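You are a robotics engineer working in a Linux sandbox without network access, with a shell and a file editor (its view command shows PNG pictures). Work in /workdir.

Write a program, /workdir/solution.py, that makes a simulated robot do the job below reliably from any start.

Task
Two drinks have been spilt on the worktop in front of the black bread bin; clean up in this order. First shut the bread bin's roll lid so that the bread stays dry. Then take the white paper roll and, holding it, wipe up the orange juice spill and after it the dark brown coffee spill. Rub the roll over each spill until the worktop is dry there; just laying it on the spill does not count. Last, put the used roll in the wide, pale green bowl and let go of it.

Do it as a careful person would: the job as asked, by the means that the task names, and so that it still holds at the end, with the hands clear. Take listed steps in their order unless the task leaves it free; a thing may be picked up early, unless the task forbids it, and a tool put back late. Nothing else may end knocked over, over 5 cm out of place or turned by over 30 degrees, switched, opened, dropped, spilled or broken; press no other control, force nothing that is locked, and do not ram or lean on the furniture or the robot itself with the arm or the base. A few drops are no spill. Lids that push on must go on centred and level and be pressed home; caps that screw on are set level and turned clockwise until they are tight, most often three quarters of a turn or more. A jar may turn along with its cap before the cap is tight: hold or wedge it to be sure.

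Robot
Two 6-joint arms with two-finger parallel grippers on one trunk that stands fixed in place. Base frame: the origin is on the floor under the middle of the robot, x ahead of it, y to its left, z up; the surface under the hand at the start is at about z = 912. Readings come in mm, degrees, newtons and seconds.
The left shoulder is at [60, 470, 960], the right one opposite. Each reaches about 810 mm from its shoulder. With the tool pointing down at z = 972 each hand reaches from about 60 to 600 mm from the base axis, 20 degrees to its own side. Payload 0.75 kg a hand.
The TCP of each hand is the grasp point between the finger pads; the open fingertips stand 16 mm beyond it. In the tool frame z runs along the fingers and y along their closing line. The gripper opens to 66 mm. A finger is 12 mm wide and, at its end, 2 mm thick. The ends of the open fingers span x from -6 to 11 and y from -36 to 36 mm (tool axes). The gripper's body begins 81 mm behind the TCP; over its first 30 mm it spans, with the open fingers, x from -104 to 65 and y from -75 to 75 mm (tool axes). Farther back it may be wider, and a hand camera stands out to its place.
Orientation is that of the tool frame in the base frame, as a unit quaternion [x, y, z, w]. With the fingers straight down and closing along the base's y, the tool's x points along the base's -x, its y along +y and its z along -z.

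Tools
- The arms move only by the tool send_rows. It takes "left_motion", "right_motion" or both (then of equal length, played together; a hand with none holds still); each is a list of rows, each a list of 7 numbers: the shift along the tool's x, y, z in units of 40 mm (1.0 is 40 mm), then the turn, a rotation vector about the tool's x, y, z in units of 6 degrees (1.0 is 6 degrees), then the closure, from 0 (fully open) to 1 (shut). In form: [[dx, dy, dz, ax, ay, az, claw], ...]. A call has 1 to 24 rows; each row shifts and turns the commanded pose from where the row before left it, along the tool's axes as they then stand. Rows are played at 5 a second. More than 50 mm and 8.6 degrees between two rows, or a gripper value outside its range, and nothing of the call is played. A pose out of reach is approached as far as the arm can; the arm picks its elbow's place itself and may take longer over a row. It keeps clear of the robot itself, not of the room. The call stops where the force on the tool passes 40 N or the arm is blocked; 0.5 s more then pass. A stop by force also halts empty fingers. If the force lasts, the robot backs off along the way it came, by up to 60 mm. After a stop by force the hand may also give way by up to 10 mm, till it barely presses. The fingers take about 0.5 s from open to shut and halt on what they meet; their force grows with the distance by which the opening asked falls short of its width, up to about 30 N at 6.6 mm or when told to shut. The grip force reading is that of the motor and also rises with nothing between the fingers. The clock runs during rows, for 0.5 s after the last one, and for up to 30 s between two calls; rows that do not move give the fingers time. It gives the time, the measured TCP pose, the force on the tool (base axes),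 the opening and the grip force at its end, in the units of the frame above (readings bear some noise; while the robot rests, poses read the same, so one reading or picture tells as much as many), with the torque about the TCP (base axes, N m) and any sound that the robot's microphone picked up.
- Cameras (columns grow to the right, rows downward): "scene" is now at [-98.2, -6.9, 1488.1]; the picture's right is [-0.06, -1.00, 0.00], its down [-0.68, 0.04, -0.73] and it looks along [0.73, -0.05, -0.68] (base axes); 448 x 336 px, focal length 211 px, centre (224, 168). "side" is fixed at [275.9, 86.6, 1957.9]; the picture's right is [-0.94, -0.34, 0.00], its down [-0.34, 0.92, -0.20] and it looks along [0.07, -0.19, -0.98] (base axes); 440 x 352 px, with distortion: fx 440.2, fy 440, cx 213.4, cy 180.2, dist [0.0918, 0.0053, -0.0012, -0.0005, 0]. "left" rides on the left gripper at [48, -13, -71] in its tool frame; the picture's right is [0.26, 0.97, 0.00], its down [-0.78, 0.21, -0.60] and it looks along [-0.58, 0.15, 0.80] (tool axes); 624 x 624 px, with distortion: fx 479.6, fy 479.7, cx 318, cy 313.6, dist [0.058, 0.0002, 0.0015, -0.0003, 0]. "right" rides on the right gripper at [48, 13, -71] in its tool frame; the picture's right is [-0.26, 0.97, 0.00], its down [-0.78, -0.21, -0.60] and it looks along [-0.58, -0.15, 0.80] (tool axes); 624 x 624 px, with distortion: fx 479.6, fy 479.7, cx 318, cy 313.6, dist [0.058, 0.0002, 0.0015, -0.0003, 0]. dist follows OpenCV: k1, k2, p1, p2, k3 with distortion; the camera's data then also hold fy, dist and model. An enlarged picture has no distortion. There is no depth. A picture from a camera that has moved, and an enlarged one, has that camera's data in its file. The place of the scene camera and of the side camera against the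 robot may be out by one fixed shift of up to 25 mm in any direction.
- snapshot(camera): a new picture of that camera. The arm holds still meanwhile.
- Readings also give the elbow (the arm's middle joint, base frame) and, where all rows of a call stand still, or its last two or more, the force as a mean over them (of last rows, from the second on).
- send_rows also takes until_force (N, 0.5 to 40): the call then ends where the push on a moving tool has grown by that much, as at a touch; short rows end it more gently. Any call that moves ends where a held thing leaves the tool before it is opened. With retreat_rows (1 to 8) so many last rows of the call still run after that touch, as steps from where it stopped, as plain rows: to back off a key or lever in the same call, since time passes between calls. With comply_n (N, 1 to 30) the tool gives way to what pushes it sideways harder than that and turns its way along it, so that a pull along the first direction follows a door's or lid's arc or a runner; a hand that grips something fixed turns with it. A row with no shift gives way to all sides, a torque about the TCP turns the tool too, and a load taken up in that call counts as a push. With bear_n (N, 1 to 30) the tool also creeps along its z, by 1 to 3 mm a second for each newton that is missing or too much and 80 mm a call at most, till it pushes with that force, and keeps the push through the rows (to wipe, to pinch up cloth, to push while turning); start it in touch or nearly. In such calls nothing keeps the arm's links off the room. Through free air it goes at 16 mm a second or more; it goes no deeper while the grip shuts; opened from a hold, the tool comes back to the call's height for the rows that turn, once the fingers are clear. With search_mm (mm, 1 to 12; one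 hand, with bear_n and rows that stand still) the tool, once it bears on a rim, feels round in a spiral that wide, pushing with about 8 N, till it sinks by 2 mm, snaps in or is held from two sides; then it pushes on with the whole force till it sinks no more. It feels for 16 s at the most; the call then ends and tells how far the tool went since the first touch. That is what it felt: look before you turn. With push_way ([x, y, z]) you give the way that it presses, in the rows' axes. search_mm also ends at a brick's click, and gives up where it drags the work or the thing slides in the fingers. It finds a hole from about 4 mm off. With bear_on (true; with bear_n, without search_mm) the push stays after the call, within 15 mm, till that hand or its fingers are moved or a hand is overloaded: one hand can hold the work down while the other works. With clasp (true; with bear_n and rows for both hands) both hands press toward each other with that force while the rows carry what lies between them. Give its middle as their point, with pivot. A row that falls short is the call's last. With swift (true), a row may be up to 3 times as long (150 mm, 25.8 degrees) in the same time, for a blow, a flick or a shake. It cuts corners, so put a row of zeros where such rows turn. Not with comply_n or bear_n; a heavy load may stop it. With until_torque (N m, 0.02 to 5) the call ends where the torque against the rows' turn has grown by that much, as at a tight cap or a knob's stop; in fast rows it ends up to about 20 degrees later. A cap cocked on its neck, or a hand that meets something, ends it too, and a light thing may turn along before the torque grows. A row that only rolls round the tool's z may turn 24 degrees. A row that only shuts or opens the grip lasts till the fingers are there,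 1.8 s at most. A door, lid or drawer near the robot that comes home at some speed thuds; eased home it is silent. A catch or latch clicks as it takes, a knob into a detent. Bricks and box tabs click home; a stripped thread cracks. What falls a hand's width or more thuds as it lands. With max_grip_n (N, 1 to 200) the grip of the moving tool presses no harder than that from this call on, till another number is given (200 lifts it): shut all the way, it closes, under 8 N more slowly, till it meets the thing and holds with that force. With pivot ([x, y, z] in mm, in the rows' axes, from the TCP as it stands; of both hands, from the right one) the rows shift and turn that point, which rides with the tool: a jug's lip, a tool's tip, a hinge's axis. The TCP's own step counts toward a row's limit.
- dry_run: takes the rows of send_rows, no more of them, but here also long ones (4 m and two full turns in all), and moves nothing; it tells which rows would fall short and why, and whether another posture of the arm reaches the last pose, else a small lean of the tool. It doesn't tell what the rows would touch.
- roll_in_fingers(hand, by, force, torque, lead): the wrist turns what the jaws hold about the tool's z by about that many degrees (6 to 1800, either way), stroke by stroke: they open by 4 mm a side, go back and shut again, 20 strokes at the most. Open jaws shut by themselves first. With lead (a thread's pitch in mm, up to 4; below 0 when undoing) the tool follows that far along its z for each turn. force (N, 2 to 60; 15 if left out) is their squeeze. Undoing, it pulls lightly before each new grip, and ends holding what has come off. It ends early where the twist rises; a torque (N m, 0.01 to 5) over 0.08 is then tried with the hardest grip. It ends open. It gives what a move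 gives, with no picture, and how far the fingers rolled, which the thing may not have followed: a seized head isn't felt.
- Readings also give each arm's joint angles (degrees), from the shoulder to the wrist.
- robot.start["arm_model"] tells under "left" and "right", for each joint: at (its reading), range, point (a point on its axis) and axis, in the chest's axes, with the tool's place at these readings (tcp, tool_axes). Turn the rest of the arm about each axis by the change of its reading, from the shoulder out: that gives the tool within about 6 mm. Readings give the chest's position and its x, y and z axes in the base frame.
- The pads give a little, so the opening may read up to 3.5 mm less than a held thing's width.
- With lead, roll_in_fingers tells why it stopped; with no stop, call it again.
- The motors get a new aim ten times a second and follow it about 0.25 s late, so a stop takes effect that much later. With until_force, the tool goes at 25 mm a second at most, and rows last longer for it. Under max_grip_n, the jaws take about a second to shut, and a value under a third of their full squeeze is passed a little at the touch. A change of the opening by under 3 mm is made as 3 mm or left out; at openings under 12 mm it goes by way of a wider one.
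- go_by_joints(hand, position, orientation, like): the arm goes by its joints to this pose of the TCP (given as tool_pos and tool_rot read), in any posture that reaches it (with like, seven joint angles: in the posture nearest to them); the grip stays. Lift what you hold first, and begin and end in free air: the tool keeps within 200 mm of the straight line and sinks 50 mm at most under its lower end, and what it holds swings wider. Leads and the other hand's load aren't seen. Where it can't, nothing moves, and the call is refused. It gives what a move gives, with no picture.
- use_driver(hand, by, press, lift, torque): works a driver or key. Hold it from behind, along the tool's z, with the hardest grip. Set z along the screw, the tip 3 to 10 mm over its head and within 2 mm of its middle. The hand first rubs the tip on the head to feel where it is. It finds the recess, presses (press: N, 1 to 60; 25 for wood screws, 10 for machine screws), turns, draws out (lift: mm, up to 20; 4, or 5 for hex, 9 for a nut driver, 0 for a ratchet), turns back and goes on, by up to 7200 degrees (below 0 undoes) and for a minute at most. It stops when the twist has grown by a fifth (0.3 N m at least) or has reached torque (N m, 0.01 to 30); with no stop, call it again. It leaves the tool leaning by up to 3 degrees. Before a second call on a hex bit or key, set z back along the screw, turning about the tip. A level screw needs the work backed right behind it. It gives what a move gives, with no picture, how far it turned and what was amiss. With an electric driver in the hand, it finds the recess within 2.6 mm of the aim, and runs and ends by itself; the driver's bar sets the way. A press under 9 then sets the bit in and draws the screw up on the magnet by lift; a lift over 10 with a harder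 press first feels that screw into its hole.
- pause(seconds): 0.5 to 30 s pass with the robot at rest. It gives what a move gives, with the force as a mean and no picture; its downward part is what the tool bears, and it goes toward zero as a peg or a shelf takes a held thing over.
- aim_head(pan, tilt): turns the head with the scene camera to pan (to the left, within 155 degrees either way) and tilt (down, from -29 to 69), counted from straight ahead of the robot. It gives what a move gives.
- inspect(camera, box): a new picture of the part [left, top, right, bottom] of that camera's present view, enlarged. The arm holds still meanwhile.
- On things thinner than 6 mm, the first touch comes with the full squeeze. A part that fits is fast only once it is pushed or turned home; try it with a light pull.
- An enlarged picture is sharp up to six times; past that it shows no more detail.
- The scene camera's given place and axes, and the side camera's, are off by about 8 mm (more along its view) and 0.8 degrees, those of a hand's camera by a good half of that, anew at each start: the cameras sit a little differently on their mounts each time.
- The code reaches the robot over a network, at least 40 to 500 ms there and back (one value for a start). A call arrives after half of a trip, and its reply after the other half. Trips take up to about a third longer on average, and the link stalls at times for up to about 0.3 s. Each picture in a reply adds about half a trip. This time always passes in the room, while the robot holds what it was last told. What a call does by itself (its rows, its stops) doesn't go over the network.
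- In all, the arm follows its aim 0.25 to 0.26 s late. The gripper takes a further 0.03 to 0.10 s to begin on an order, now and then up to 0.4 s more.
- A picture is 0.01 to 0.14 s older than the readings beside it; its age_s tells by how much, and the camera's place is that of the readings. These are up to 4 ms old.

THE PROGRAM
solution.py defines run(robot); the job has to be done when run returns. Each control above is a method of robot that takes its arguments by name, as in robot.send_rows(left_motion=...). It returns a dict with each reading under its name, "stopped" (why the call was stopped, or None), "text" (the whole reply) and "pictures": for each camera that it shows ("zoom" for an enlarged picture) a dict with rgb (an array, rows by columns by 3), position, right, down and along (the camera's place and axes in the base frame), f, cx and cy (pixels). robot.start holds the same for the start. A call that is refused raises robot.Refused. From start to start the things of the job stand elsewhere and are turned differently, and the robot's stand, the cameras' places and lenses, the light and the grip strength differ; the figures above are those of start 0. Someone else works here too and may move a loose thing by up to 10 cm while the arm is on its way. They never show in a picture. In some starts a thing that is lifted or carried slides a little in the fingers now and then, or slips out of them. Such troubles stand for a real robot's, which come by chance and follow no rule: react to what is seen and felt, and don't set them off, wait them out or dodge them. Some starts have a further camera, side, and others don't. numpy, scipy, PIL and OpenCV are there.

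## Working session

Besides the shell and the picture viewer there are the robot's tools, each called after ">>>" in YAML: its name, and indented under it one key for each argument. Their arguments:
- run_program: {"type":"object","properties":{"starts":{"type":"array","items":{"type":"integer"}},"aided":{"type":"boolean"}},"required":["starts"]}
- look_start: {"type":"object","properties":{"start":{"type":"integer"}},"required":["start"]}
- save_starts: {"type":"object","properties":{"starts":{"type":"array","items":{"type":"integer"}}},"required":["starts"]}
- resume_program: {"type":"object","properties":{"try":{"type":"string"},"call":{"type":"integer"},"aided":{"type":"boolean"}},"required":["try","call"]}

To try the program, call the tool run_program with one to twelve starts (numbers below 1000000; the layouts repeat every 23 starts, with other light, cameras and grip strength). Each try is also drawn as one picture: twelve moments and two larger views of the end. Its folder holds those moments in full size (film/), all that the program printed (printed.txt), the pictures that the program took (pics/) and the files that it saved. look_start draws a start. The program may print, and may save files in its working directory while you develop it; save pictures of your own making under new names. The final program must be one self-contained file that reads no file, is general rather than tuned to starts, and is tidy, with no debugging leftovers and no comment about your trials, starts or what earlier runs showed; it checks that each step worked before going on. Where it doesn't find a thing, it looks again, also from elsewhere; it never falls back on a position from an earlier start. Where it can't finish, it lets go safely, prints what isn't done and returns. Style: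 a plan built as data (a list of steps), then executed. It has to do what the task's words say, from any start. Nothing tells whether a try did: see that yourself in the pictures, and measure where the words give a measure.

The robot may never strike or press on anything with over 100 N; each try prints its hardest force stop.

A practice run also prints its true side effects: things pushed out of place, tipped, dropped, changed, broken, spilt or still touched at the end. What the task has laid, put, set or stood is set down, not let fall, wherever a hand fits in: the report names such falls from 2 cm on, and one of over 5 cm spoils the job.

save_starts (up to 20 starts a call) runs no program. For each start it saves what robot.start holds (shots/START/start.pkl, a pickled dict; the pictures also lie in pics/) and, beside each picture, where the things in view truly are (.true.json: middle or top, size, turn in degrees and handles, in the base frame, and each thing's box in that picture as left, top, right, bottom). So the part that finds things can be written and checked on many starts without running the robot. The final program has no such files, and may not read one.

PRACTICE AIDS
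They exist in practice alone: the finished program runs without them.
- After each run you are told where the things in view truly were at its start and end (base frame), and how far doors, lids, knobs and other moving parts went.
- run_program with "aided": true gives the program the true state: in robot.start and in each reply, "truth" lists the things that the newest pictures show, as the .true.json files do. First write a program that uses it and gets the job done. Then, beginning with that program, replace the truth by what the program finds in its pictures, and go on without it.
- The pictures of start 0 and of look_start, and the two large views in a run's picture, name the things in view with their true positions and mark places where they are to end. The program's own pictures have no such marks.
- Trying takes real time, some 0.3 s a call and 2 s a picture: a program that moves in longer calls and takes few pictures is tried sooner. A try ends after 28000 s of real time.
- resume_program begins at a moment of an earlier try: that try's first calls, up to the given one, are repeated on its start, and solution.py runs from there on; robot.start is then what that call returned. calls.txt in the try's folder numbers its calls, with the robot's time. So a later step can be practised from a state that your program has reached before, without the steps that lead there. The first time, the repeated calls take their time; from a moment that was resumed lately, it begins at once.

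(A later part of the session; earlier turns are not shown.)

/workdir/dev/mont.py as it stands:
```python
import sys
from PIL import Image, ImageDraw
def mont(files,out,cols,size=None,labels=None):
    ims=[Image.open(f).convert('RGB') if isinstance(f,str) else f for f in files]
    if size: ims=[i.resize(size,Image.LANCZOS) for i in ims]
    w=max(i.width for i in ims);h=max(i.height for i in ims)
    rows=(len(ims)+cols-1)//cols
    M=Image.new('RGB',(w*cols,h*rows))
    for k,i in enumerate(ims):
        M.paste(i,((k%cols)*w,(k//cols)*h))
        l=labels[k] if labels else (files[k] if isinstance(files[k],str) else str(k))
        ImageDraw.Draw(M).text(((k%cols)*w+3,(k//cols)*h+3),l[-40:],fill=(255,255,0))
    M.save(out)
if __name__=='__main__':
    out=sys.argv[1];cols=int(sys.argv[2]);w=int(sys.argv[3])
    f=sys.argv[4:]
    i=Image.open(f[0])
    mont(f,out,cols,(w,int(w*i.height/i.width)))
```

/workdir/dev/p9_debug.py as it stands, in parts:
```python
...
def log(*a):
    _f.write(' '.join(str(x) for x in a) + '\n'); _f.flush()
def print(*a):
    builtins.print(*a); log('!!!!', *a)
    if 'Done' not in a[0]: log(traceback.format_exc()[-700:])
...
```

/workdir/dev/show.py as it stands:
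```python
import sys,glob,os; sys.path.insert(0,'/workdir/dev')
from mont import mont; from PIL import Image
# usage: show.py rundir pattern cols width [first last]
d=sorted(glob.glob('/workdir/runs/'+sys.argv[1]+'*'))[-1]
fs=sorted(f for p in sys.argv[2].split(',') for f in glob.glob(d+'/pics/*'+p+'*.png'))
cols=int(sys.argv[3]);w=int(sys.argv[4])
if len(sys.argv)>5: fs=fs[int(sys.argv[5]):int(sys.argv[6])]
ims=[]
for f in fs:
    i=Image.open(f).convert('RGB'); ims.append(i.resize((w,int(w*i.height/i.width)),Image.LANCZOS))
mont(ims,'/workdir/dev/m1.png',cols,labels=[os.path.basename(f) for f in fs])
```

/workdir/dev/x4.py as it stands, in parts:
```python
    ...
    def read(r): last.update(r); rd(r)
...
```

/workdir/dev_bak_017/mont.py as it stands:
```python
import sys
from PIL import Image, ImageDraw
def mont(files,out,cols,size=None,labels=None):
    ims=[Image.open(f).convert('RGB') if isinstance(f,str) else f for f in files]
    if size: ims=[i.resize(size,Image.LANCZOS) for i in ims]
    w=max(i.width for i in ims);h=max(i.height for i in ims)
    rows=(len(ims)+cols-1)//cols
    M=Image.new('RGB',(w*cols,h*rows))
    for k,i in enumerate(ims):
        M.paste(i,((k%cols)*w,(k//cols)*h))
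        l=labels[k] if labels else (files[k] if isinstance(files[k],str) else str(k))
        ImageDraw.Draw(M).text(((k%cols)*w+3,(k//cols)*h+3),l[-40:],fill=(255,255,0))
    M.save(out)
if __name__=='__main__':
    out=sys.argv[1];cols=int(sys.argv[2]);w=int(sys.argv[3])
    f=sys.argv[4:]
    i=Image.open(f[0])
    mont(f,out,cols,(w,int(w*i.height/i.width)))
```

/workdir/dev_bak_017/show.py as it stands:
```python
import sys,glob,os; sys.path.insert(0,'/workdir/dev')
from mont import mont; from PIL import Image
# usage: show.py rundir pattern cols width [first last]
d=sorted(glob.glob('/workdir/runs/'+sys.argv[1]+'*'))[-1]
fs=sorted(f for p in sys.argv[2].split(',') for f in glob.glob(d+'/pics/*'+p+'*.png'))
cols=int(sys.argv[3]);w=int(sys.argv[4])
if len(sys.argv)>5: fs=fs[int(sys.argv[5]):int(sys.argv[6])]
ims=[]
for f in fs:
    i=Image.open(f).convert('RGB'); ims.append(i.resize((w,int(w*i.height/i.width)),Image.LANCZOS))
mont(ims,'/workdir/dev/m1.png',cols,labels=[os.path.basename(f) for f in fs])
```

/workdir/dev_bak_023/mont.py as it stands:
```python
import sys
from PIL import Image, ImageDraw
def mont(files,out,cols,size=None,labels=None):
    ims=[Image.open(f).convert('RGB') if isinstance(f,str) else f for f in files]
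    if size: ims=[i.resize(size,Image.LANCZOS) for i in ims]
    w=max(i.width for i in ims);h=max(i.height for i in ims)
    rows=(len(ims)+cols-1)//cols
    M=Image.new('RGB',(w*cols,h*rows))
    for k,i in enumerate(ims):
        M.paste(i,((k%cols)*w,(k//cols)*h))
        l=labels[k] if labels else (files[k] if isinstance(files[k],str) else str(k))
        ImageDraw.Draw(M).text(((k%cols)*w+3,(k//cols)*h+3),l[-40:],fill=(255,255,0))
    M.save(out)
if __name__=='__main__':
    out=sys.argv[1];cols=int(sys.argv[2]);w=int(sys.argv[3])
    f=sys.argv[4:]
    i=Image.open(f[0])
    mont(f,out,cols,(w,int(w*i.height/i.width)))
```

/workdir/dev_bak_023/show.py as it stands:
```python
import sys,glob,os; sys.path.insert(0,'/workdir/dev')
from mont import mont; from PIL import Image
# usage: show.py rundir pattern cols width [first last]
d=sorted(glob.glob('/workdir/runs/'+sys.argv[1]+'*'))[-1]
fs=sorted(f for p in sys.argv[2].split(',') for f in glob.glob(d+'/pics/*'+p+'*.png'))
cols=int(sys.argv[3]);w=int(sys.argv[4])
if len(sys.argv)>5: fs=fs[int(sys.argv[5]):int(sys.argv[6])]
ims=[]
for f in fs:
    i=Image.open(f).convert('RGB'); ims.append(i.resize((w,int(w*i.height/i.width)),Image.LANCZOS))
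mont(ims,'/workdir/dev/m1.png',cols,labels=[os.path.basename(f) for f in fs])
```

View /workdir/dev/m1.png

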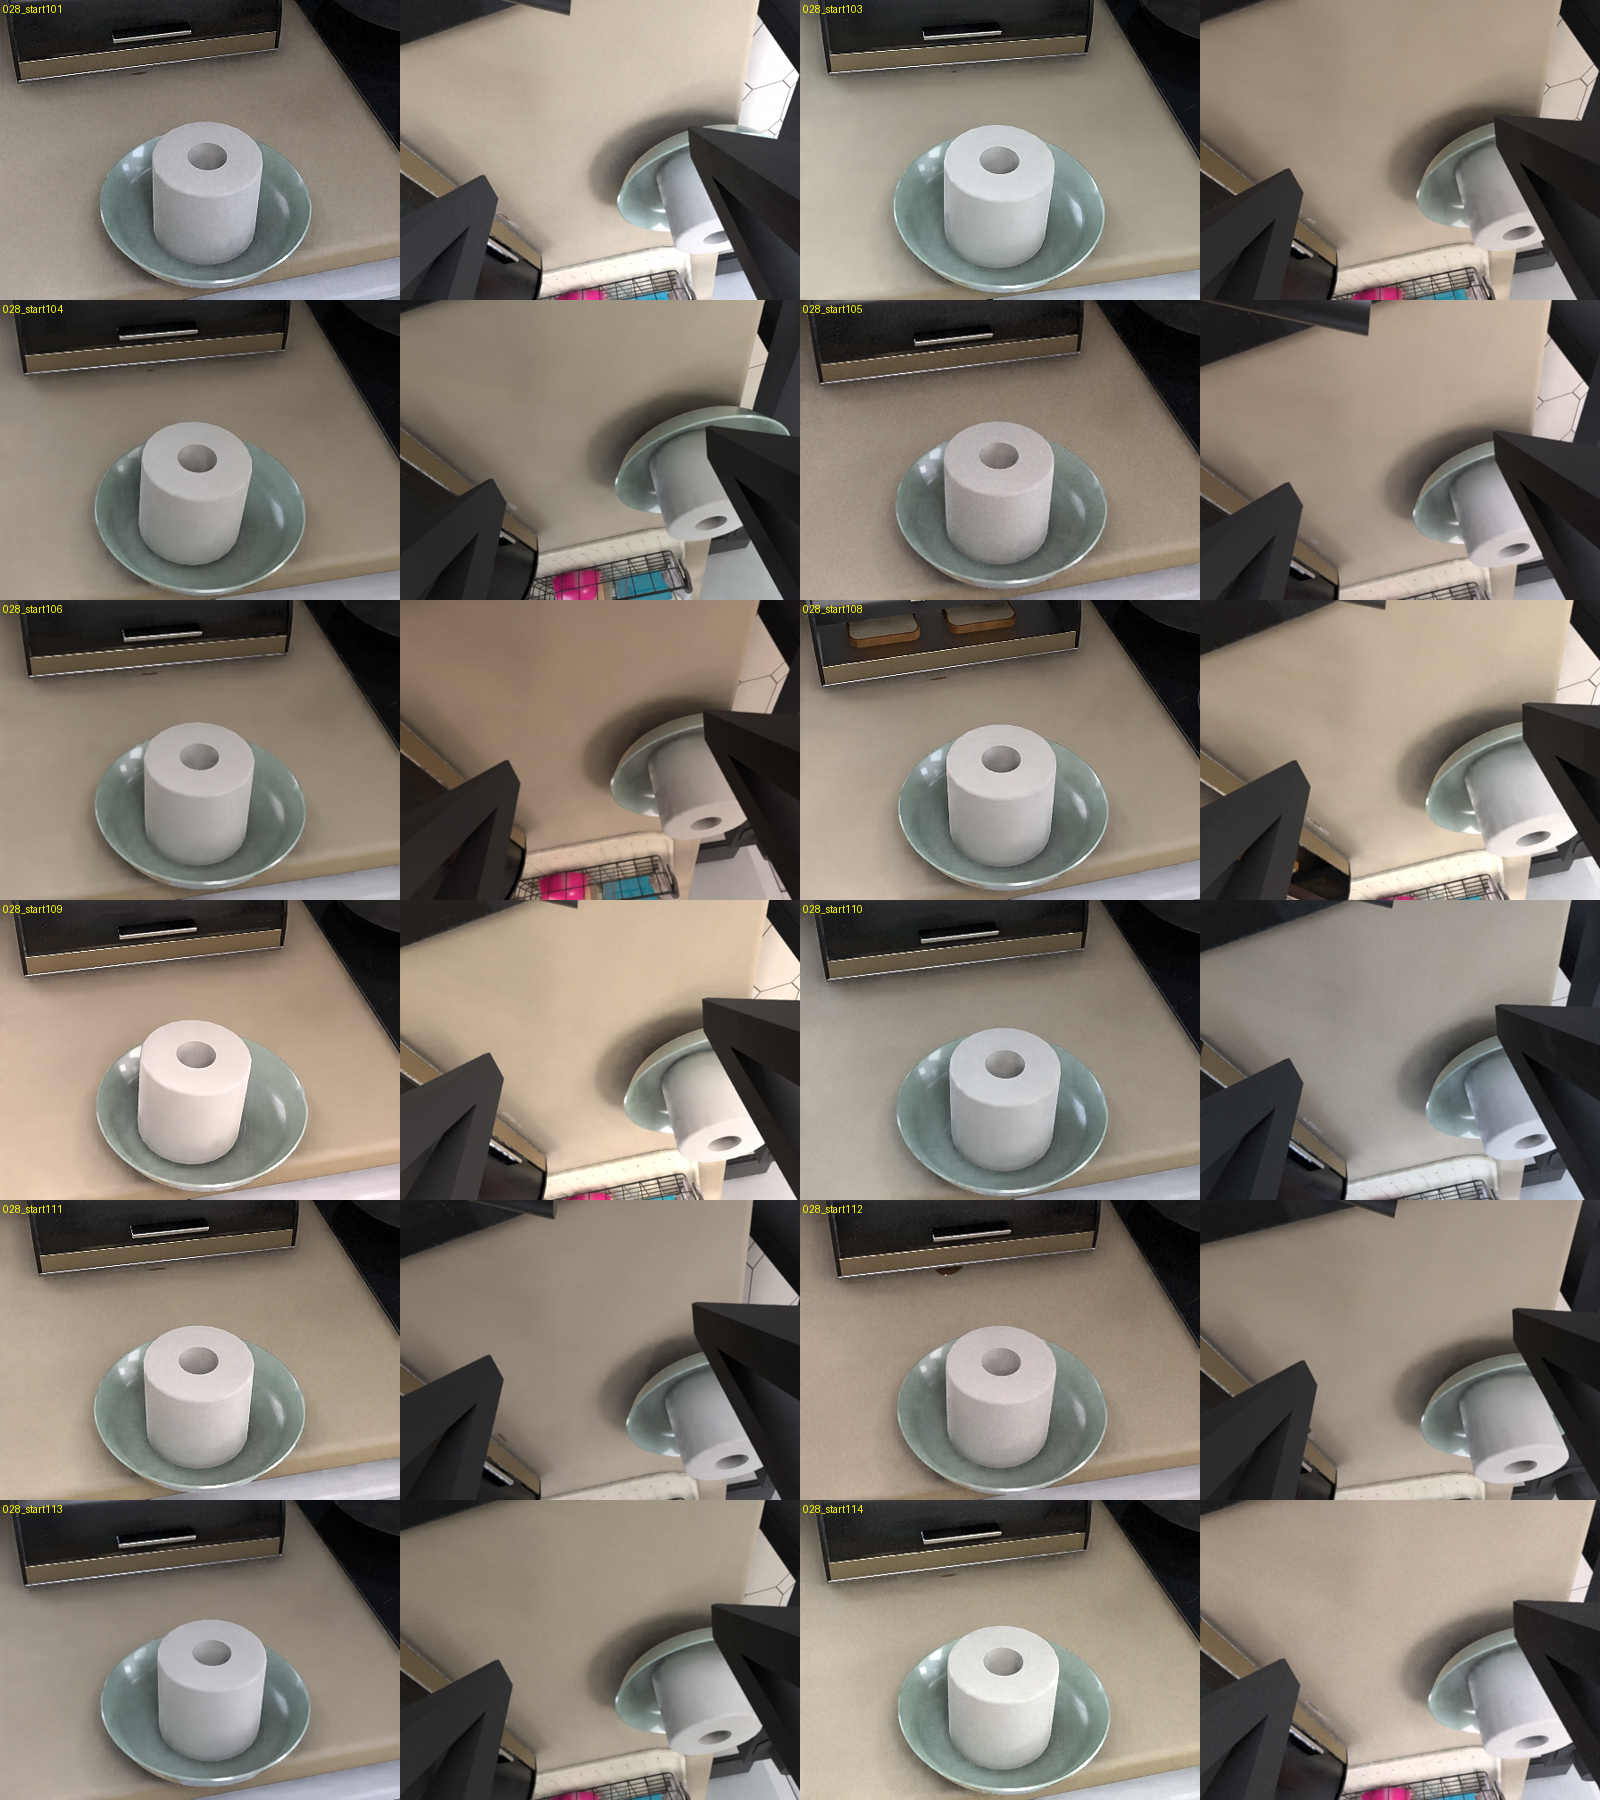

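```bash
cd /workdir; ls -l --time-style=full-iso runs/028_start1{01,08,14}/log.txt runs/028_start1{01,08,14}/film.png | awk '{print $7,$9}'; python3 dev/lg.py 028_start108 88 125 | cut -c1-120 | head -60; python3 dev/lg.py 028_start108 228 244 | cut -c1-120;  python3 dev/lg.py 028_start108 289 308 | cut -c1-130
```

```text
00:00:00.000000000 runs/028_start101/film.png
05:27:24.342460544 runs/028_start101/log.txt
00:00:00.000000000 runs/028_start108/film.png
05:46:32.140182009 runs/028_start108/log.txt
00:00:00.000000000 runs/028_start114/film.png
05:41:48.128238537 runs/028_start114/log.txt
< fit_roll [490 -270] 0 
< check_spill [8974] off [23 3] z 1017 bowl [353 -166] front [626 -177] 1 {j0 c11968} 
< wipe off [23 3] z 1017 bowl [353 -166] front [626 -177] 1 {j0 c11968} 
> wipe 0 
 89 r 3 B tcp [535 -298 1017] aim [535 -296 1017] F [-14 -5 4] gap 28.2 
< fit_roll [489 -276] -3 
< check_spill [8954] off [25 3] z 1017 bowl [353 -166] front [626 -177] 1 {j0 c12420} 
> look_under_rim left coffee 
 91 l 14 tcp [445 91 1112] aim [446 87 1117] F [-19 16 -14] gap 66.0 
< align_with_map [556 -122 912] -1 [25 13 15] 
> rub coffee [3989] 6 
 93 r 19 B tcp [602 -185 1017] aim [600 -182 1017] F [-18 -11 8] gap 28.1 
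 94 r 24 B tcp [538 -109 1017] aim [600 -182 1017] F [-15 -13 -3] gap 27.9 
 95 r 24 B tcp [597 -190 1017] aim [600 -182 1017] F [-18 -9 4] gap 27.9 
 96 r 24 B tcp [573 -126 1016] aim [600 -182 1017] F [21 9 16] gap 28.1 
 97 r 23 B tcp [558 -207 1016] aim [600 -182 1017] F [-13 -6 -4] gap 27.8 
 98 r 23 B tcp [618 -116 1016] aim [600 -182 1017] F [-19 -17 7] gap 29.8 
 99 r 23 B tcp [557 -156 1016] aim [600 -182 1017] F [15 12 12] gap 28.9 
 100 r 23 B tcp [604 -177 1016] aim [600 -182 1017] F [-15 -12 4] gap 29.8 
 101 r 23 B tcp [537 -108 1016] aim [600 -182 1017] F [-15 -14 -3] gap 28.9 
 102 r 23 B tcp [593 -191 1017] aim [600 -182 1017] F [-18 -9 3] gap 28.3 
 103 r 23 B tcp [586 -131 1022] aim [600 -182 1017] F [21 8 19] gap 27.4 
 104 r 23 B tcp [558 -209 1020] aim [600 -182 1017] F [16 11 10] gap 27.3 
 105 r 23 B tcp [611 -120 1017] aim [600 -182 1017] F [-26 -18 11] gap 29.5 
 106 r 23 B tcp [555 -142 1019] aim [600 -182 1017] F [14 13 12] gap 27.1 
 107 r 23 B tcp [601 -185 1016] aim [600 -182 1017] F [-21 -12 5] gap 28.3 
< rub off [25 3] z 1017 bowl [353 -166] front [626 -177] 1 {j0 c424} 
 108 r 13 B tcp [590 -262 1017] aim [590 -336 1016] F [16 9 9] gap 27.3 
 109 r 13 B tcp [593 -339 1017] aim [590 -336 1016] F [2 -2 9] gap 27.3 
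< fit_roll [542 -321] 27 
> let_go right 
 111 r 1 tcp [592 -339 1017] aim [590 -336 1020] F [-7 -1 -0] gap 27.3 
 112 r 1 tcp [591 -338 1018] aim [590 -336 1024] F [-14 -1 -4] gap 27.3 
 113 r 1 tcp [589 -338 1017] aim [590 -336 1027] F [-16 -3 -6] gap 27.3 
 114 r 1 tcp [589 -338 1020] aim [590 -336 1031] F [-16 -3 -7] gap 27.3 
 115 r 4 tcp [590 -337 1021] aim [590 -336 1031] F [-6 -2 -2] gap 66.0 
 116 r 8 tcp [571 -350 1052] aim [567 -351 1078] F [-0 0 -8] gap 66.0 
 117 r 11 tcp [306 -468 1188] aim [300 -470 1190] F [9 0 9] gap 66.0 
 118 r 0 tcp [303 -469 1186] aim [300 -470 1190] F [9 -0 12] gap 66.0 
< let_go off [25 3] z 1017 bowl [353 -167] front [626 -177] 1 {j0 c424} 
!!!! wipe up the coffee: the roll had turned in the fingers 
<run_path>.Trouble: the roll had turned in the fingers 
> recover 
 119 r 1 tcp [303 -469 1185] aim [300 -470 1190] F [7 -0 11] gap 66.0 
 120 r 0 tcp [303 -469 1185] aim [300 -470 1190] F [7 -0 10] gap 66.0 
< recover off [25 3] z 1017 bowl [353 -167] front [626 -177] 1 {j0 c424} 
> wipe 1 
 121 l 14 tcp [304 468 1189] aim [300 470 1190] F [10 -0 9] gap 66.0 
 122 l 0 tcp [303 470 1188] aim [300 470 1190] F [8 0 9] gap 66.0 
< fit_roll [552 -300] 0 
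> grasp right [552 -300] 36 
 125 r 10 tcp [521 -344 1103] aim [523 -344 1102] F [2 1 6] gap 66.0 
< fit_roll [536 -320] 9 
< check_spill [9454] off [18 7] z 1015 bowl [352 -166] front [632 -177] -0 {j0 c84} 
> ease_bowl coffee 
< ease_bowl off [18 7] z 1015 bowl [352 -166] front [632 -177] -0 {j0 c84} 
> rub coffee [0] 4 
< rub off [18 7] z 1015 bowl [352 -166] front [632 -177] -0 {j0 c84} 
> rub_along_bin coffee [21] 
 230 r 19 B tcp [595 -206 1016] aim [592 -198 1015] F [-16 -11 8] gap 30.8 
 231 r 24 B tcp [616 -184 1015] aim [588 -198 1016] F [-2 3 5] gap 28.8 
 232 r 24 B tcp [619 -172 1016] aim [588 -198 1016] F [-20 -13 5] gap 28.1 
 233 r 24 B tcp [618 -164 1013] aim [588 -198 1016] F [10 10 14] gap 28.6 
 234 r 24 B tcp [617 -186 1011] aim [588 -198 1016] F [5 5 7] gap 28.1 
 235 r 23 B tcp [593 -199 1012] aim [588 -198 1016] F [20 7 11] gap 28.1 
< rub_along_bin off [18 7] z 1015 bowl [352 -166] front [632 -177] -0 {j0 c84} 
 236 r 23 B tcp [579 -341 1012] aim [581 -339 1012] F [-17 -3 -3] gap 27.8 
< fit_roll [531 -324] 24 
> let_go right 
 238 r 1 tcp [579 -341 1013] aim [581 -339 1016] F [-17 -3 -6] gap 27.8 
 239 r 1 tcp [580 -341 1014] aim [581 -339 1019] F [-16 -3 -7] gap 27.6 
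 240 r 4 tcp [580 -339 1016] aim [581 -339 1019] F [-13 -1 -4] gap 65.5 
 241 r 8 tcp [561 -353 1047] aim [559 -355 1067] F [0 0 -9] gap 65.5 
 242 r 11 tcp [308 -468 1192] aim [300 -470 1190] F [9 1 10] gap 65.5 
 243 r 0 tcp [304 -469 1186] aim [300 -470 1190] F [9 1 11] gap 65.5 
< let_go off [18 7] z 1015 bowl [352 -166] front [632 -177] -0 {j0 c84} 
!!!! wipe up the coffee: the roll had turned in the fingers 
<run_path>.Trouble: the roll had turned in the fingers 
> recover 
 244 r 1 tcp [303 -469 1185] aim [300 -470 1190] F [9 1 11] gap 65.5 
 289 r 0 tcp [304 -470 1182] aim [300 -470 1190] F [4 0 -3] gap 65.8 
< let_go off [24 11] z 1016 bowl [353 -166] front [634 -177] -0 {j0 c52} 
< fit_roll [349 -162] 0 
< put_in_bowl off [24 11] z 1016 bowl [352 -166] front [634 -177] -0 {j0 c52} 
> shut_lid 0 
< handle_angle 18 
 293 r 15 tcp [559 -166 1044] aim [558 -162 1058] F [-10 -9 0] gap 65.8 
 295 r 11 tcp [665 -189 1010] aim [668 -190 1023] F [-20 -9 -2] gap 0.0 
 296 r 2 tcp [669 -191 1021] aim [672 -190 1035] F [-21 -8 -4] gap 0.0 
 297 r 6 tcp [692 -186 1052] aim [697 -189 1032] F [12 4 5] gap 0.0 ['stops so far: 1 the hardest at 40 N' 'stopped in row 6 (righ
!!!! make sure that the bin is still shut: stopped: stopped in row 6 (right hand): the force on the tool passed its limit at 40 N 
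<run_path>.Trouble: stopped: stopped in row 6 (right hand): the force on the tool passed its limit at 40 N (the readings are from 
> recover 
 298 r 4 tcp [683 -167 1056] aim [692 -186 1052] F [-5 5 1] gap 64.6 ['stops so far: 1 the hardest at 40 N'] 
 299 r 8 tcp [656 -204 1072] aim [653 -204 1087] F [23 11 4] gap 65.7 ['stops so far: 1 the hardest at 40 N'] 
 300 r 16 tcp [299 -473 1189] aim [300 -470 1190] F [6 0 1] gap 65.7 ['stops so far: 1 the hardest at 40 N'] 
 301 r 0 tcp [298 -470 1188] aim [300 -470 1190] F [-5 -1 -8] gap 65.7 ['stops so far: 1 the hardest at 40 N'] 
 302 l 1 tcp [301 469 1186] aim [300 470 1190] F [0 0 0] gap 66.0 ['stops so far: 1 the hardest at 40 N'] 
 303 l 0 tcp [301 469 1186] aim [300 470 1190] F [2 -0 1] gap 66.0 ['stops so far: 1 the hardest at 40 N'] 
< recover off [24 11] z 1016 bowl [352 -166] front [634 -172] 0 {j0 c52} 
> shut_lid 1 
< handle_angle 27 
 305 r 15 tcp [567 -178 1072] aim [571 -177 1083] F [-12 -9 -2] gap 65.7 ['stops so far: 1 the hardest at 40 N'] 
!!!! make sure that the bin is still shut: the cameras disagree about the handle 
<run_path>.Trouble: the cameras disagree about the handle 
> recover 
 307 r 4 tcp [568 -177 1072] aim [571 -177 1083] F [-10 -9 -0] gap 65.7 ['stops so far: 1 the hardest at 40 N'] 
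 308 r 8 tcp [535 -191 1096] aim [530 -194 1117] F [14 9 1] gap 65.7 ['stops so far: 1 the hardest at 40 N'] 
```

```bash
cd /workdir; python3 dev/show.py 028_start108 zoom 6 266 12 42
```

```text
(no output)
```

View /workdir/dev/m1.png

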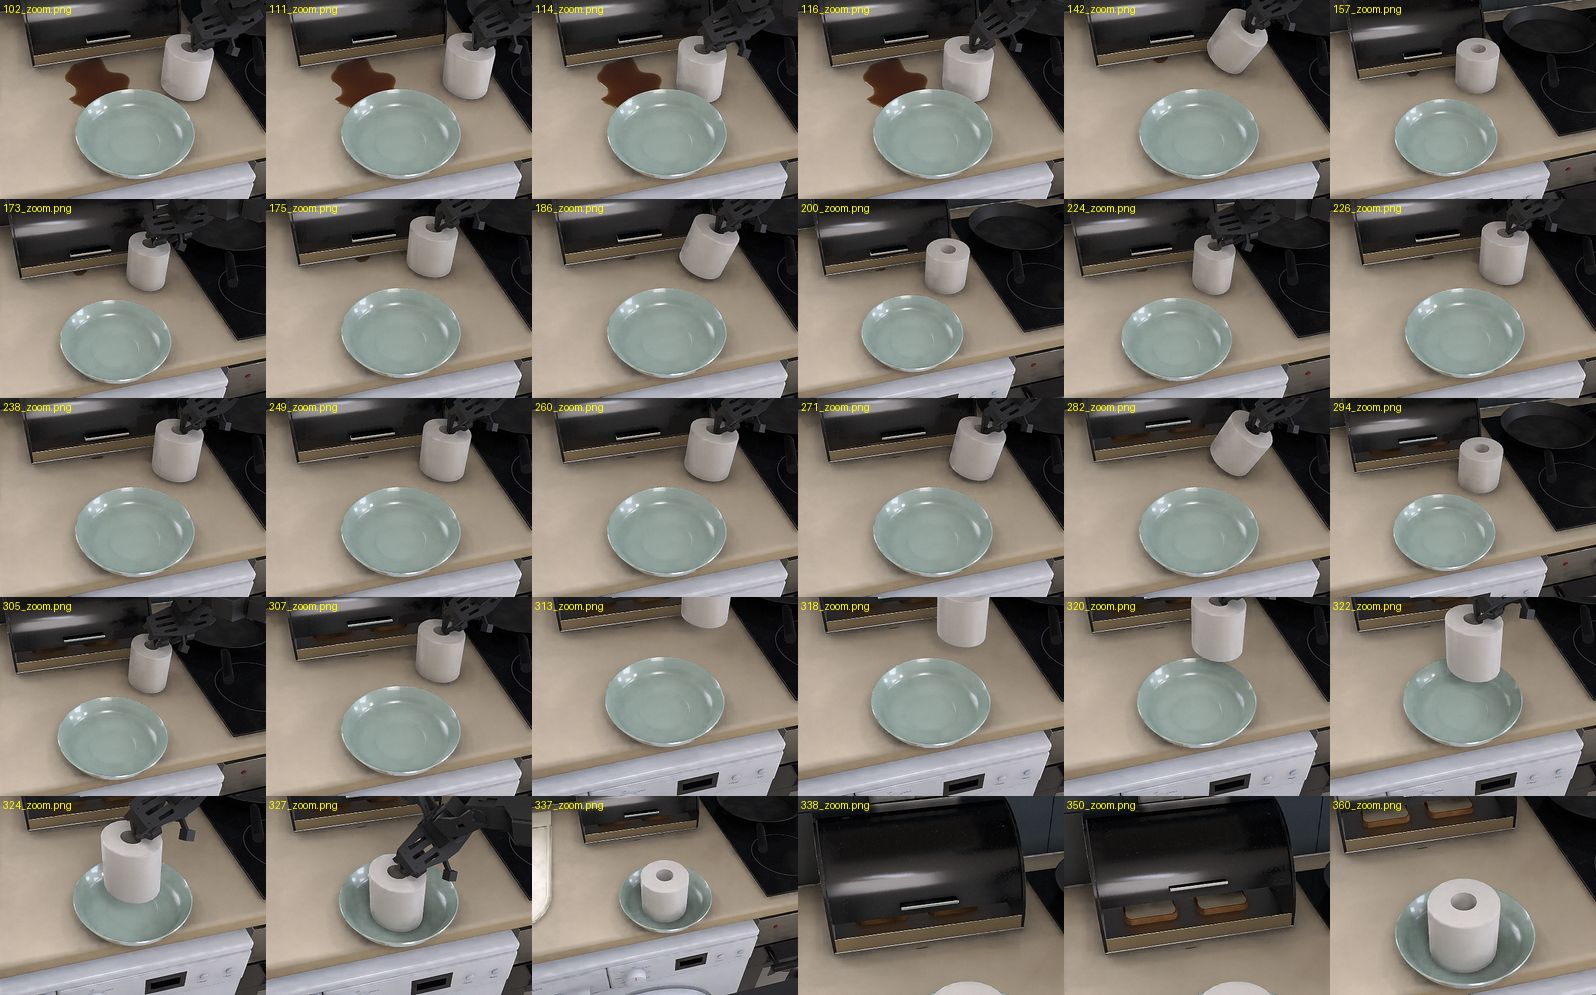

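```bash
cd /workdir/dev; cat t20.py; ls ../runs/028_start108/pics | grep right.png | tail -4; ls ../runs/028_start111/pics | grep right.png | head -5; cd ..; python3 dev/lg.py 028_start111 6 40 | cut -c1-130; python3 dev/lg.py 028_start103 27 62 | grep -v "^ *[0-9]* l" | cut -c1-100
```

```text
import sys,glob,json,os,re
sys.path.insert(0,'/workdir/dev')
exec(open('/workdir/dev/p1_head.py').read()+open('/workdir/dev/p2_see.py').read())
from PIL import Image, ImageDraw
from mont import mont
np.set_printoptions(precision=0,suppress=True)
def load(f):
    p=json.load(open(f[:-3]+'json')); p=p.get('camera',p) if isinstance(p.get('camera'),dict) else p; p['rgb']=np.array(Image.open(f).convert('RGB')); return p
def cases():
    for d in sorted(glob.glob('/workdir/runs/0[12]*')):
        for f in sorted(glob.glob(d+'/pics/*right.png')):
            if not os.path.exists(f[:-3]+'json'): continue
            p=load(f); a=np.array(p['along']); e=np.array(p['position'])
            if e[0]>440 and 1080<e[2]<1200 and a[0]>0.75 and a[2]>-0.3:
                n=int(d.split('start')[-1])%23
                t=json.load(open(f'/workdir/shots/{n}/pics/000_scene.true.json')); t=t if isinstance(t,list) else t.get('things',t)
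                lid=[x for x in t if x['name']=='bread bin roll'][0]['centre']
                yield f,p,np.array([lid[0]-7-169*np.cos(np.radians(57.5)),lid[1],942+169*np.sin(np.radians(57.5))])
if __name__=='__main__':
    ims=[];lab=[];seen=set()
    for f,p,true in cases():
        if int(f.split('/')[3][:3])<14: continue
        v=View(p); along=np.array([0,1.,0])
        try: s=fit_bar(v,true+[-5,-5,8],along,30)
        except Trouble as e: print(f,e); continue
        r=np.linalg.lstsq(s.T*[-1,1],100*along,rcond=None)[0]; h=v.eye+r@s/2
        print(f[14:],h-true,r)
        k=f.split('/')[3].split('_')[1]
        if k in seen and k!='start31': continue
        seen.add(k)
        im=Image.fromarray(p['rgb']); dr=ImageDraw.Draw(im); q=v.project(v.eye+100*s)
        for x,y in q: dr.ellipse([x-4,y-4,x+4,y+4],outline='red')
        c=q.mean(0); ims.append(im.crop((0,int(c[1])-80,624,int(c[1])+70)).resize((500,120))); lab.append(k)
    mont(ims,'/workdir/dev/m1.png',3,labels=lab)
301_right.png
340_right.png
352_right.png
362_right.png
000_right.png
011_right.png
017_right.png
031_right.png
051_right.png
< look_round off [0 0] z bowl [373 -161] front [643 -170] 0 {j11420 c12196} 
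> map_juice 0 
> look_under_rim right juice 
 10 r 13 tcp [450 -474 1111] aim [452 -472 1117] F [-17 3 -11] gap 66.1 
< align_with_map [510 -300 912] -1 [19 39 -15] 
 12 r 13 tcp [305 -470 1184] aim [300 -470 1190] F [8 -2 5] gap 66.1 
 13 r 0 tcp [304 -470 1185] aim [300 -470 1190] F [9 -3 6] gap 66.1 
< map_juice off [0 0] z bowl [373 -161] front [643 -170] 0 {j18708 c12196} 
> shut_lid 0 
< handle_angle 57 
 15 r 15 tcp [608 -167 1135] aim [608 -164 1147] F [-16 -12 -7] gap 66.1 
 17 r 12 tcp [719 -206 1108] aim [721 -208 1108] F [18 8 10] gap 0.3 ['stops so far: 1 the hardest at 40 N' 'stopped in row 12 (ri
!!!! shut the bread bin: stopped: stopped in row 12 (right hand): the force on the tool passed its limit at 40 N (the readings are
<run_path>.Trouble: stopped: stopped in row 12 (right hand): the force on the tool passed its limit at 40 N (the readings are from
> recover 
 18 r 4 tcp [719 -206 1108] aim [719 -206 1108] F [-18 -7 -7] gap 66.1 ['stops so far: 1 the hardest at 40 N'] 
 19 r 8 tcp [682 -221 1127] aim [678 -222 1141] F [27 11 9] gap 66.1 ['stops so far: 1 the hardest at 40 N'] 
 20 r 16 tcp [301 -472 1193] aim [300 -470 1190] F [10 1 9] gap 66.1 ['stops so far: 1 the hardest at 40 N'] 
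 21 r 0 tcp [300 -470 1190] aim [300 -470 1190] F [-0 -0 4] gap 66.1 ['stops so far: 1 the hardest at 40 N'] 
 22 l 3 tcp [301 470 1189] aim [300 470 1190] F [8 -0 11] gap 66.1 ['stops so far: 1 the hardest at 40 N'] 
 23 l 0 tcp [301 470 1188] aim [300 470 1190] F [5 -1 9] gap 66.1 ['stops so far: 1 the hardest at 40 N'] 
< recover off [0 0] z bowl [373 -161] front [642 -167] 0 {j18708 c12196} 
> shut_lid 1 
< handle_angle 57 
 25 r 15 tcp [609 -179 1135] aim [610 -176 1148] F [-16 -11 -7] gap 66.1 ['stops so far: 1 the hardest at 40 N'] 
 27 r 12 tcp [723 -206 1105] aim [725 -208 1107] F [-28 -9 -4] gap 0.0 ['stops so far: 1 the hardest at 40 N'] 
 28 r 1 tcp [726 -206 1104] aim [728 -210 1110] F [-31 -9 -7] gap 0.0 ['stops so far: 1 the hardest at 40 N'] 
 29 r 1 tcp [726 -206 1104] aim [728 -212 1113] F [-32 -9 -9] gap 0.0 ['stops so far: 1 the hardest at 40 N'] 
 30 r 1 tcp [726 -206 1104] aim [727 -213 1116] F [-16 -3 -4] gap 0.0 ['stops so far: 1 the hardest at 40 N'] 
 31 r 1 tcp [728 -214 1105] aim [727 -215 1119] F [-20 -7 -6] gap 0.0 ['stops so far: 1 the hardest at 40 N'] 
 32 r 5 tcp [741 -209 1100] aim [742 -209 1101] F [-30 -11 -5] gap 0.0 ['stops so far: 1 the hardest at 40 N'] 
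 33 r 14 tcp [688 -209 1050] aim [657 -210 997] F [14 5 11] gap 0.0 ['stops so far: 1 the hardest at 40 N'] 
 34 r 14 tcp [658 -211 993] aim [657 -210 997] F [4 1 5] gap 0.0 ['heard: thud' 'stops so far: 1 the hardest at 40 N'] 
 35 r 6 tcp [623 -211 996] aim [621 -210 1023] F [19 8 -1] gap 0.0 ['stops so far: 1 the hardest at 40 N'] 
 36 r 16 tcp [304 -470 1186] aim [300 -470 1190] F [8 0 8] gap 65.8 ['stops so far: 1 the hardest at 40 N'] 
 37 r 0 tcp [303 -470 1186] aim [300 -470 1190] F [5 -2 3] gap 65.8 ['stops so far: 1 the hardest at 40 N'] 
< handle_angle 10 
< shut_lid off [25 -16] z bowl [373 -161] front [642 -167] 0 {j18708 c12196} 
> take_roll 0 
< fit_roll [485 34] 0 
> grasp right [485 34] 36 
< fit_roll [380 55] 0 
> grasp right [380 55] 36 
 28 r 17 tcp [400 -26 1101] aim [401 -25 1102] F [2 3 8] gap 65.8 
< fit_core [401 38 1013] 
 30 r 5 tcp [410 -7 1057] aim [410 -6 1061] F [0 -1 4] gap 65.8 
< fit_core [391 44 1035] 
 32 r 8 tcp [386 -18 1099] aim [382 -23 1122] F [14 19 9] gap 65.8 
 33 r 2 tcp [390 -13 1107] aim [390 -12 1116] F [-12 -19 -12] gap 65.8 
 34 r 2 tcp [394 -7 1100] aim [394 -6 1102] F [3 2 7] gap 65.8 
 35 r 1 tcp [394 -6 1089] aim [394 -7 1095] F [5 6 8] gap 65.8 
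< fit_core [374 62 1052] 
 37 r 7 tcp [369 -3 1117] aim [365 -7 1141] F [14 21 11] gap 65.8 
 38 r 2 tcp [373 4 1125] aim [372 5 1135] F [-12 -20 -14] gap 65.8 
 39 r 2 tcp [376 9 1117] aim [375 10 1119] F [3 4 8] gap 65.8 
 40 r 1 tcp [376 10 1105] aim [375 10 1112] F [6 7 8] gap 65.8 
< fit_core [388 59 1067] 
 42 r 6 tcp [381 -2 1133] aim [378 -9 1158] F [15 24 14] gap 65.8 
 43 r 2 tcp [386 1 1141] aim [387 0 1150] F [-14 -20 -14] gap 65.8 
 44 r 2 tcp [390 6 1131] aim [391 6 1135] F [3 4 10] gap 65.8 
 45 r 1 tcp [391 8 1120] aim [391 7 1129] F [6 8 10] gap 65.8 
 46 r 1 tcp [390 6 1117] aim [390 6 1135] F [-10 -15 -13] gap 65.8 
< fit_core [413 50 1086] 
 48 r 7 tcp [408 -11 1162] aim [403 -18 1187] F [18 26 17] gap 65.8 
 49 r 3 tcp [412 -5 1156] aim [411 -9 1169] F [9 14 12] gap 65.8 
 50 r 2 tcp [416 -1 1142] aim [414 -6 1158] F [12 17 13] gap 65.8 
< fit_core [445 40 1109] 
 52 r 7 tcp [427 -38 1185] aim [422 -44 1208] F [-2 -1 -7] gap 65.8 
 53 r 4 tcp [432 -32 1186] aim [431 -31 1190] F [1 -1 5] gap 65.8 
 54 r 4 tcp [441 -20 1166] aim [441 -18 1171] F [-5 -7 -2] gap 65.8 
 55 r 2 tcp [441 -19 1165] aim [440 -19 1172] F [-10 -13 -10] gap 65.8 
 56 r 1 tcp [441 -19 1164] aim [439 -20 1175] F [7 7 8] gap 65.8 
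< fit_core [469 58 1099] 
 58 r 4 tcp [446 -20 1161] aim [447 -20 1168] F [-10 -10 -7] gap 65.8 
 59 r 4 tcp [448 -19 1155] aim [450 -19 1164] F [-13 -13 -9] gap 65.8 
 60 r 4 tcp [450 -20 1157] aim [450 -21 1166] F [-17 -19 -14] gap 65.8 
 61 r 4 tcp [450 -20 1157] aim [449 -20 1166] F [-1 -0 2] gap 65.8 
< fit_core [492 75 1076] 
!!!! take the paper roll: the roll's core is not clear 
<run_path>.Trouble: the roll's core is not clear 
> recover 
```

```bash
cd /workdir; cat > dev/t23.py <<'E'
from t20 import *
R='/workdir/runs/028_start'
ims=[];lab=[]
def add(f,l,crop=None,size=(400,343)):
    i=Image.open(f).convert('RGB'); i=i.crop(crop) if crop else i; ims.append(i.resize(size)); lab.append(l)
ms=sorted(glob.glob(R+'111/map_*.png')); print([m[-7:-4] for m in ms])
add(R+'111/pics/011_right.png','111 right'); add(ms[0],'map0'); add(ms[6],'map'); add(ms[-1],'last')
add(R+'108/pics/340_right.png','108'); add(R+'108/pics/352_right.png','108')
for s in ('109','112'):
    add(sorted(glob.glob(R+s+'/map_*.png'))[-1],s)
mont(ims,'/workdir/dev/m1.png',4,labels=lab)
E
cd dev; python3 t23.py
```

```text
['011', '066', '084', '086', '095', '102', '104', '109', '111', '118', '120', '122', '124', '150', '163', '176', '189', '197', '205', '213', '221', '229', '237']
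```

View /workdir/dev/m1.png

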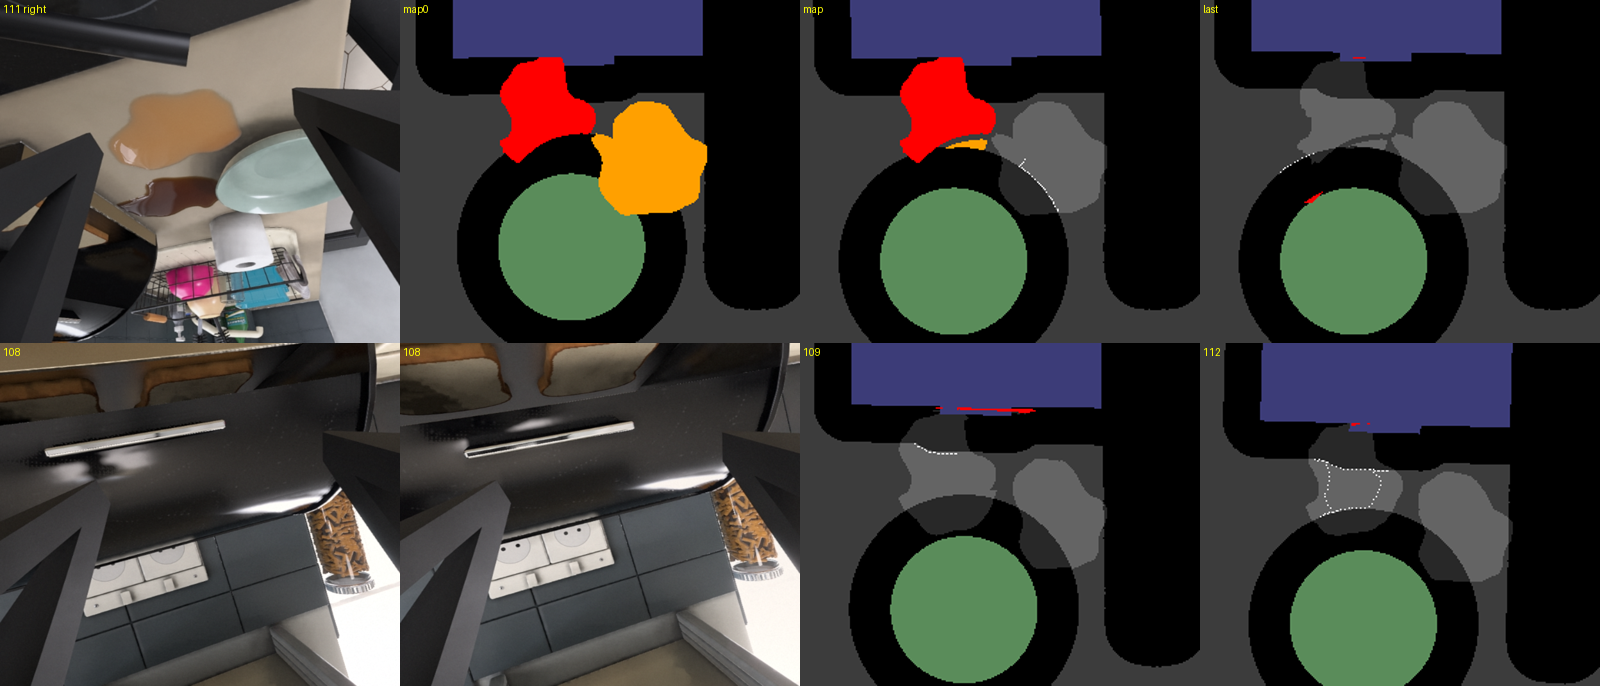

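```bash
cd /workdir; cat > dev/t24.py <<'E'
import glob,re
for d in sorted(glob.glob('/workdir/runs/02[2348]_*')):
    L=open(d+'/log.txt').read().split('\n'); out=[]; ing=False; seq=[]; cz=[]
    for l in L:
        if l.startswith('> grasp'): ing=True; seq=[]
        m=re.match(r' +\d+ r 4 .*tcp \[[^,]*,[^,]*, ([\d.]+)\].*gap ([\d.]+)',l)
        if ing and m and float(m.group(2))<45: seq.append(f"{float(m.group(1))-1000:.0f}:{m.group(2)}")
        if l.startswith('< grasp'): ing=False; out.append('P '+' '.join(seq))
        if l.startswith('< fit_core'): cz.append(round(float(l.replace(']',' ').split()[-1])-1012))
        if l.startswith('< handle_angle'): out.append('a'+l.split()[2])
        if l.startswith('< align'): out.append('al'+re.sub(r' +',' ',l.split(']',1)[1]).replace('. ',' '))
        if l.startswith(('< shut_lid','< put_in')): out.append('o'+re.sub(r' +',' ',re.search(r'\[[^\]]*\]',l).group(0)))
    print(d.split('start')[1],re.sub(r'(\[[^\]]*\])',lambda m:re.sub(r'\.\d*','',m.group(1)),' '.join(out[:-1] if out[-1][0]=='o' else out)),'cz',min(cz or[0]),max(cz or[0]))
E
python3 dev/t24.py
```

```text
24 al 1.0 [-5 -4 19 ] a57.4 a9.8 o[ 8 -18] P 12:30.1 al 1.0 [-11 -0 8 ] o[-2 -7] a9.6 cz -6 -2
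26 al -5.0 [ 2 4 -17 ] a57.4 a10.0 o[ 7 14 ] P 9:32.4 18:28.4 14:29.5 al 3.0 [ 13 37 -22 ] o[-2 16] a10.0 cz -6 -2
41 al 3.0 [-9 -3 -4 ] a57.0 a9.8 o[-6 -9] P 13:31.1 18:29.4 al -2.0 [-15 1 -4 ] o[-14 -6] a10.0 cz -4 3
25 al -1.0 [ 15 -17 2] a57.2 a9.6 o[ 1 -1] P 23:30.1 al 6.0 [-18 10 9 ] o[ 2 -3 ] a12.6 cz 9 12
27 al -2.0 [-16 -18 -11 ] a57.4 a9.8 o[-6 -4] P 6:31.3 14:29.9 al 1.0 [ -8 -14 -5 ] o[-13 -0] a10.0 cz -8 -2
28 al -1.0 [21 2 1 ] a57.0 a9.8 o[30 -2] P 16:30.0 al -1.0 [24 7 -9] o[23 -3] a10.0 cz -4 2
29 al 6.0 [ 8 2 22 ] a56.8 a10.2 o[ 24 -11] P 11:31.9 19:30.2 al 0.0 [16 10 -6] o[ 9 -2] a9.8 cz -2 0
30 al 3.0 [ 7 -2 15 ] a57.0 a10.2 o[ 32 -16] P 6:30.4 11:30.2 al -4.0 [30 3 1 ] o[14 -2] a10.0 cz -1 0
31 al -5.0 [ -8 -3 -23 ] a57.0 a57.0 a57.2 a57.2 a57.2 a57.4 a57.2 a57.4 cz 0 0
31 al -4.0 [ -8 -3 -23 ] a57.4 a9.8 o[6 3] P 16:31.8 21:30.5 25:28.2 P 13:33.0 22:28.5 18:30.8 al -2.0 [-11 43 4 ] o[-6 15 ] a9.6 cz -6 -1
48 al -3.0 [ 10 -44 7 ] a57.0 a10.0 o[ 14 -28 ] P 22:29.4 al 3.0 [-17 -35 -2 ] o[ -0 -31 ] a9.6 cz 7 10
50 al -1.0 [ 4 -14 -8 ] a57.0 a10.0 o[15 1] P 8:31.9 14:29.4 al -1.0 [ 5 -1 7 ] o[ 7 -1] a9.8 cz -2 -2
53 al 4.0 [31 -0 16 ] a56.8 a10.0 o[ 56 -10 ] P 7:31.9 14:30.8 22:28.6 al -2.0 [53 9 1 ] o[39 -2 ] a9.8 cz 0 0
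101 al 0.0 [ 9 14 -10] a57.6 a9.8 o[14 18] P 14:32.0 21:29.6 al 0.0 [19 17 19] o[ 9 19] a9.8 cz -4 2
103 al 1.0 [ 29 -27 -4 ] a56.8 a9.6 o[32 -9] P 10:30.7 13:29.9 al 5.0 [ 26 -14 17 ] o[25 -8] a9.6 cz -2 97
104 al -4.0 [ 1 -38 -23 ] a57.0 a9.8 o[ 6 -8] P 14:32.3 24:28.9 al 1.0 [ 16 -15 14 ] P 5:36.0 12:31.3 18:29.6 o[ -0 -15] a10.0 cz -8 6
105 al 3.0 [12 7 3 ] a57.0 a10.0 o[15 -3] P 17:31.5 23:29.7 al -4.0 [24 14 2 ] o[4 3] a9.8 cz 0 6
106 al -4.0 [ 16 -19 -22 ] a56.8 a10.2 o[11 1] P 15:29.8 al 0.0 [ 6 -13 19] o[5 1] a9.8 cz 0 2
108 al 3.0 [26 3 9 ] a57.0 a10.2 o[38 8] P 17:28.3 16:30.4 21:27.9 al -1.0 [25 13 15 ] P 17:29.7 P 17:28.3 16:30.8 22:28.2 P 17:28.9 o[24 11] a18.0 a27.4 cz -2 6
109 al 2.0 [29 -6 7 ] a56.8 a9.8 o[ 41 -10] P 12:31.2 14:29.5 al 7.0 [29 0 8 ] o[28 -4 ] a10.0 cz -8 -3
110 al 2.0 [ 14 -11 15 ] a56.8 a10.2 o[ 14 -12] P 16:30.4 18:30.4 22:30.0 al -2.0 [ 4 1 -8 ] o[13 -7 ] a13.0 a10.0 cz 0 4
111 al -1.0 [ 19 39 -15 ] a57.0 a57.6 a10.0 o[ 25 -16] P 18:32.5 25:29.4 o[13 -6] a9.8 cz 2 4
112 al 1.0 [ 9 6 23 ] a57.0 a9.4 o[ 6 -4] P 14:30.8 16:30.4 20:29.2 al 6.0 [ -6 -10 20 ] o[1 3] a9.6 cz -2 2
113 al 2.0 [ 8 32 -10] a56.8 a10.0 o[ 9 27] P 20:29.2 al 1.0 [ 6 37 -8 ] o[ 1 26] a9.4 cz 4 6
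114 al -3.0 [ 3 9 -1 ] a56.8 a10.0 o[25 3] P 5:33.5 13:31.0 15:31.0 al 1.0 [14 -0 20 ] o[11 12] a10.0 cz -18 53
```

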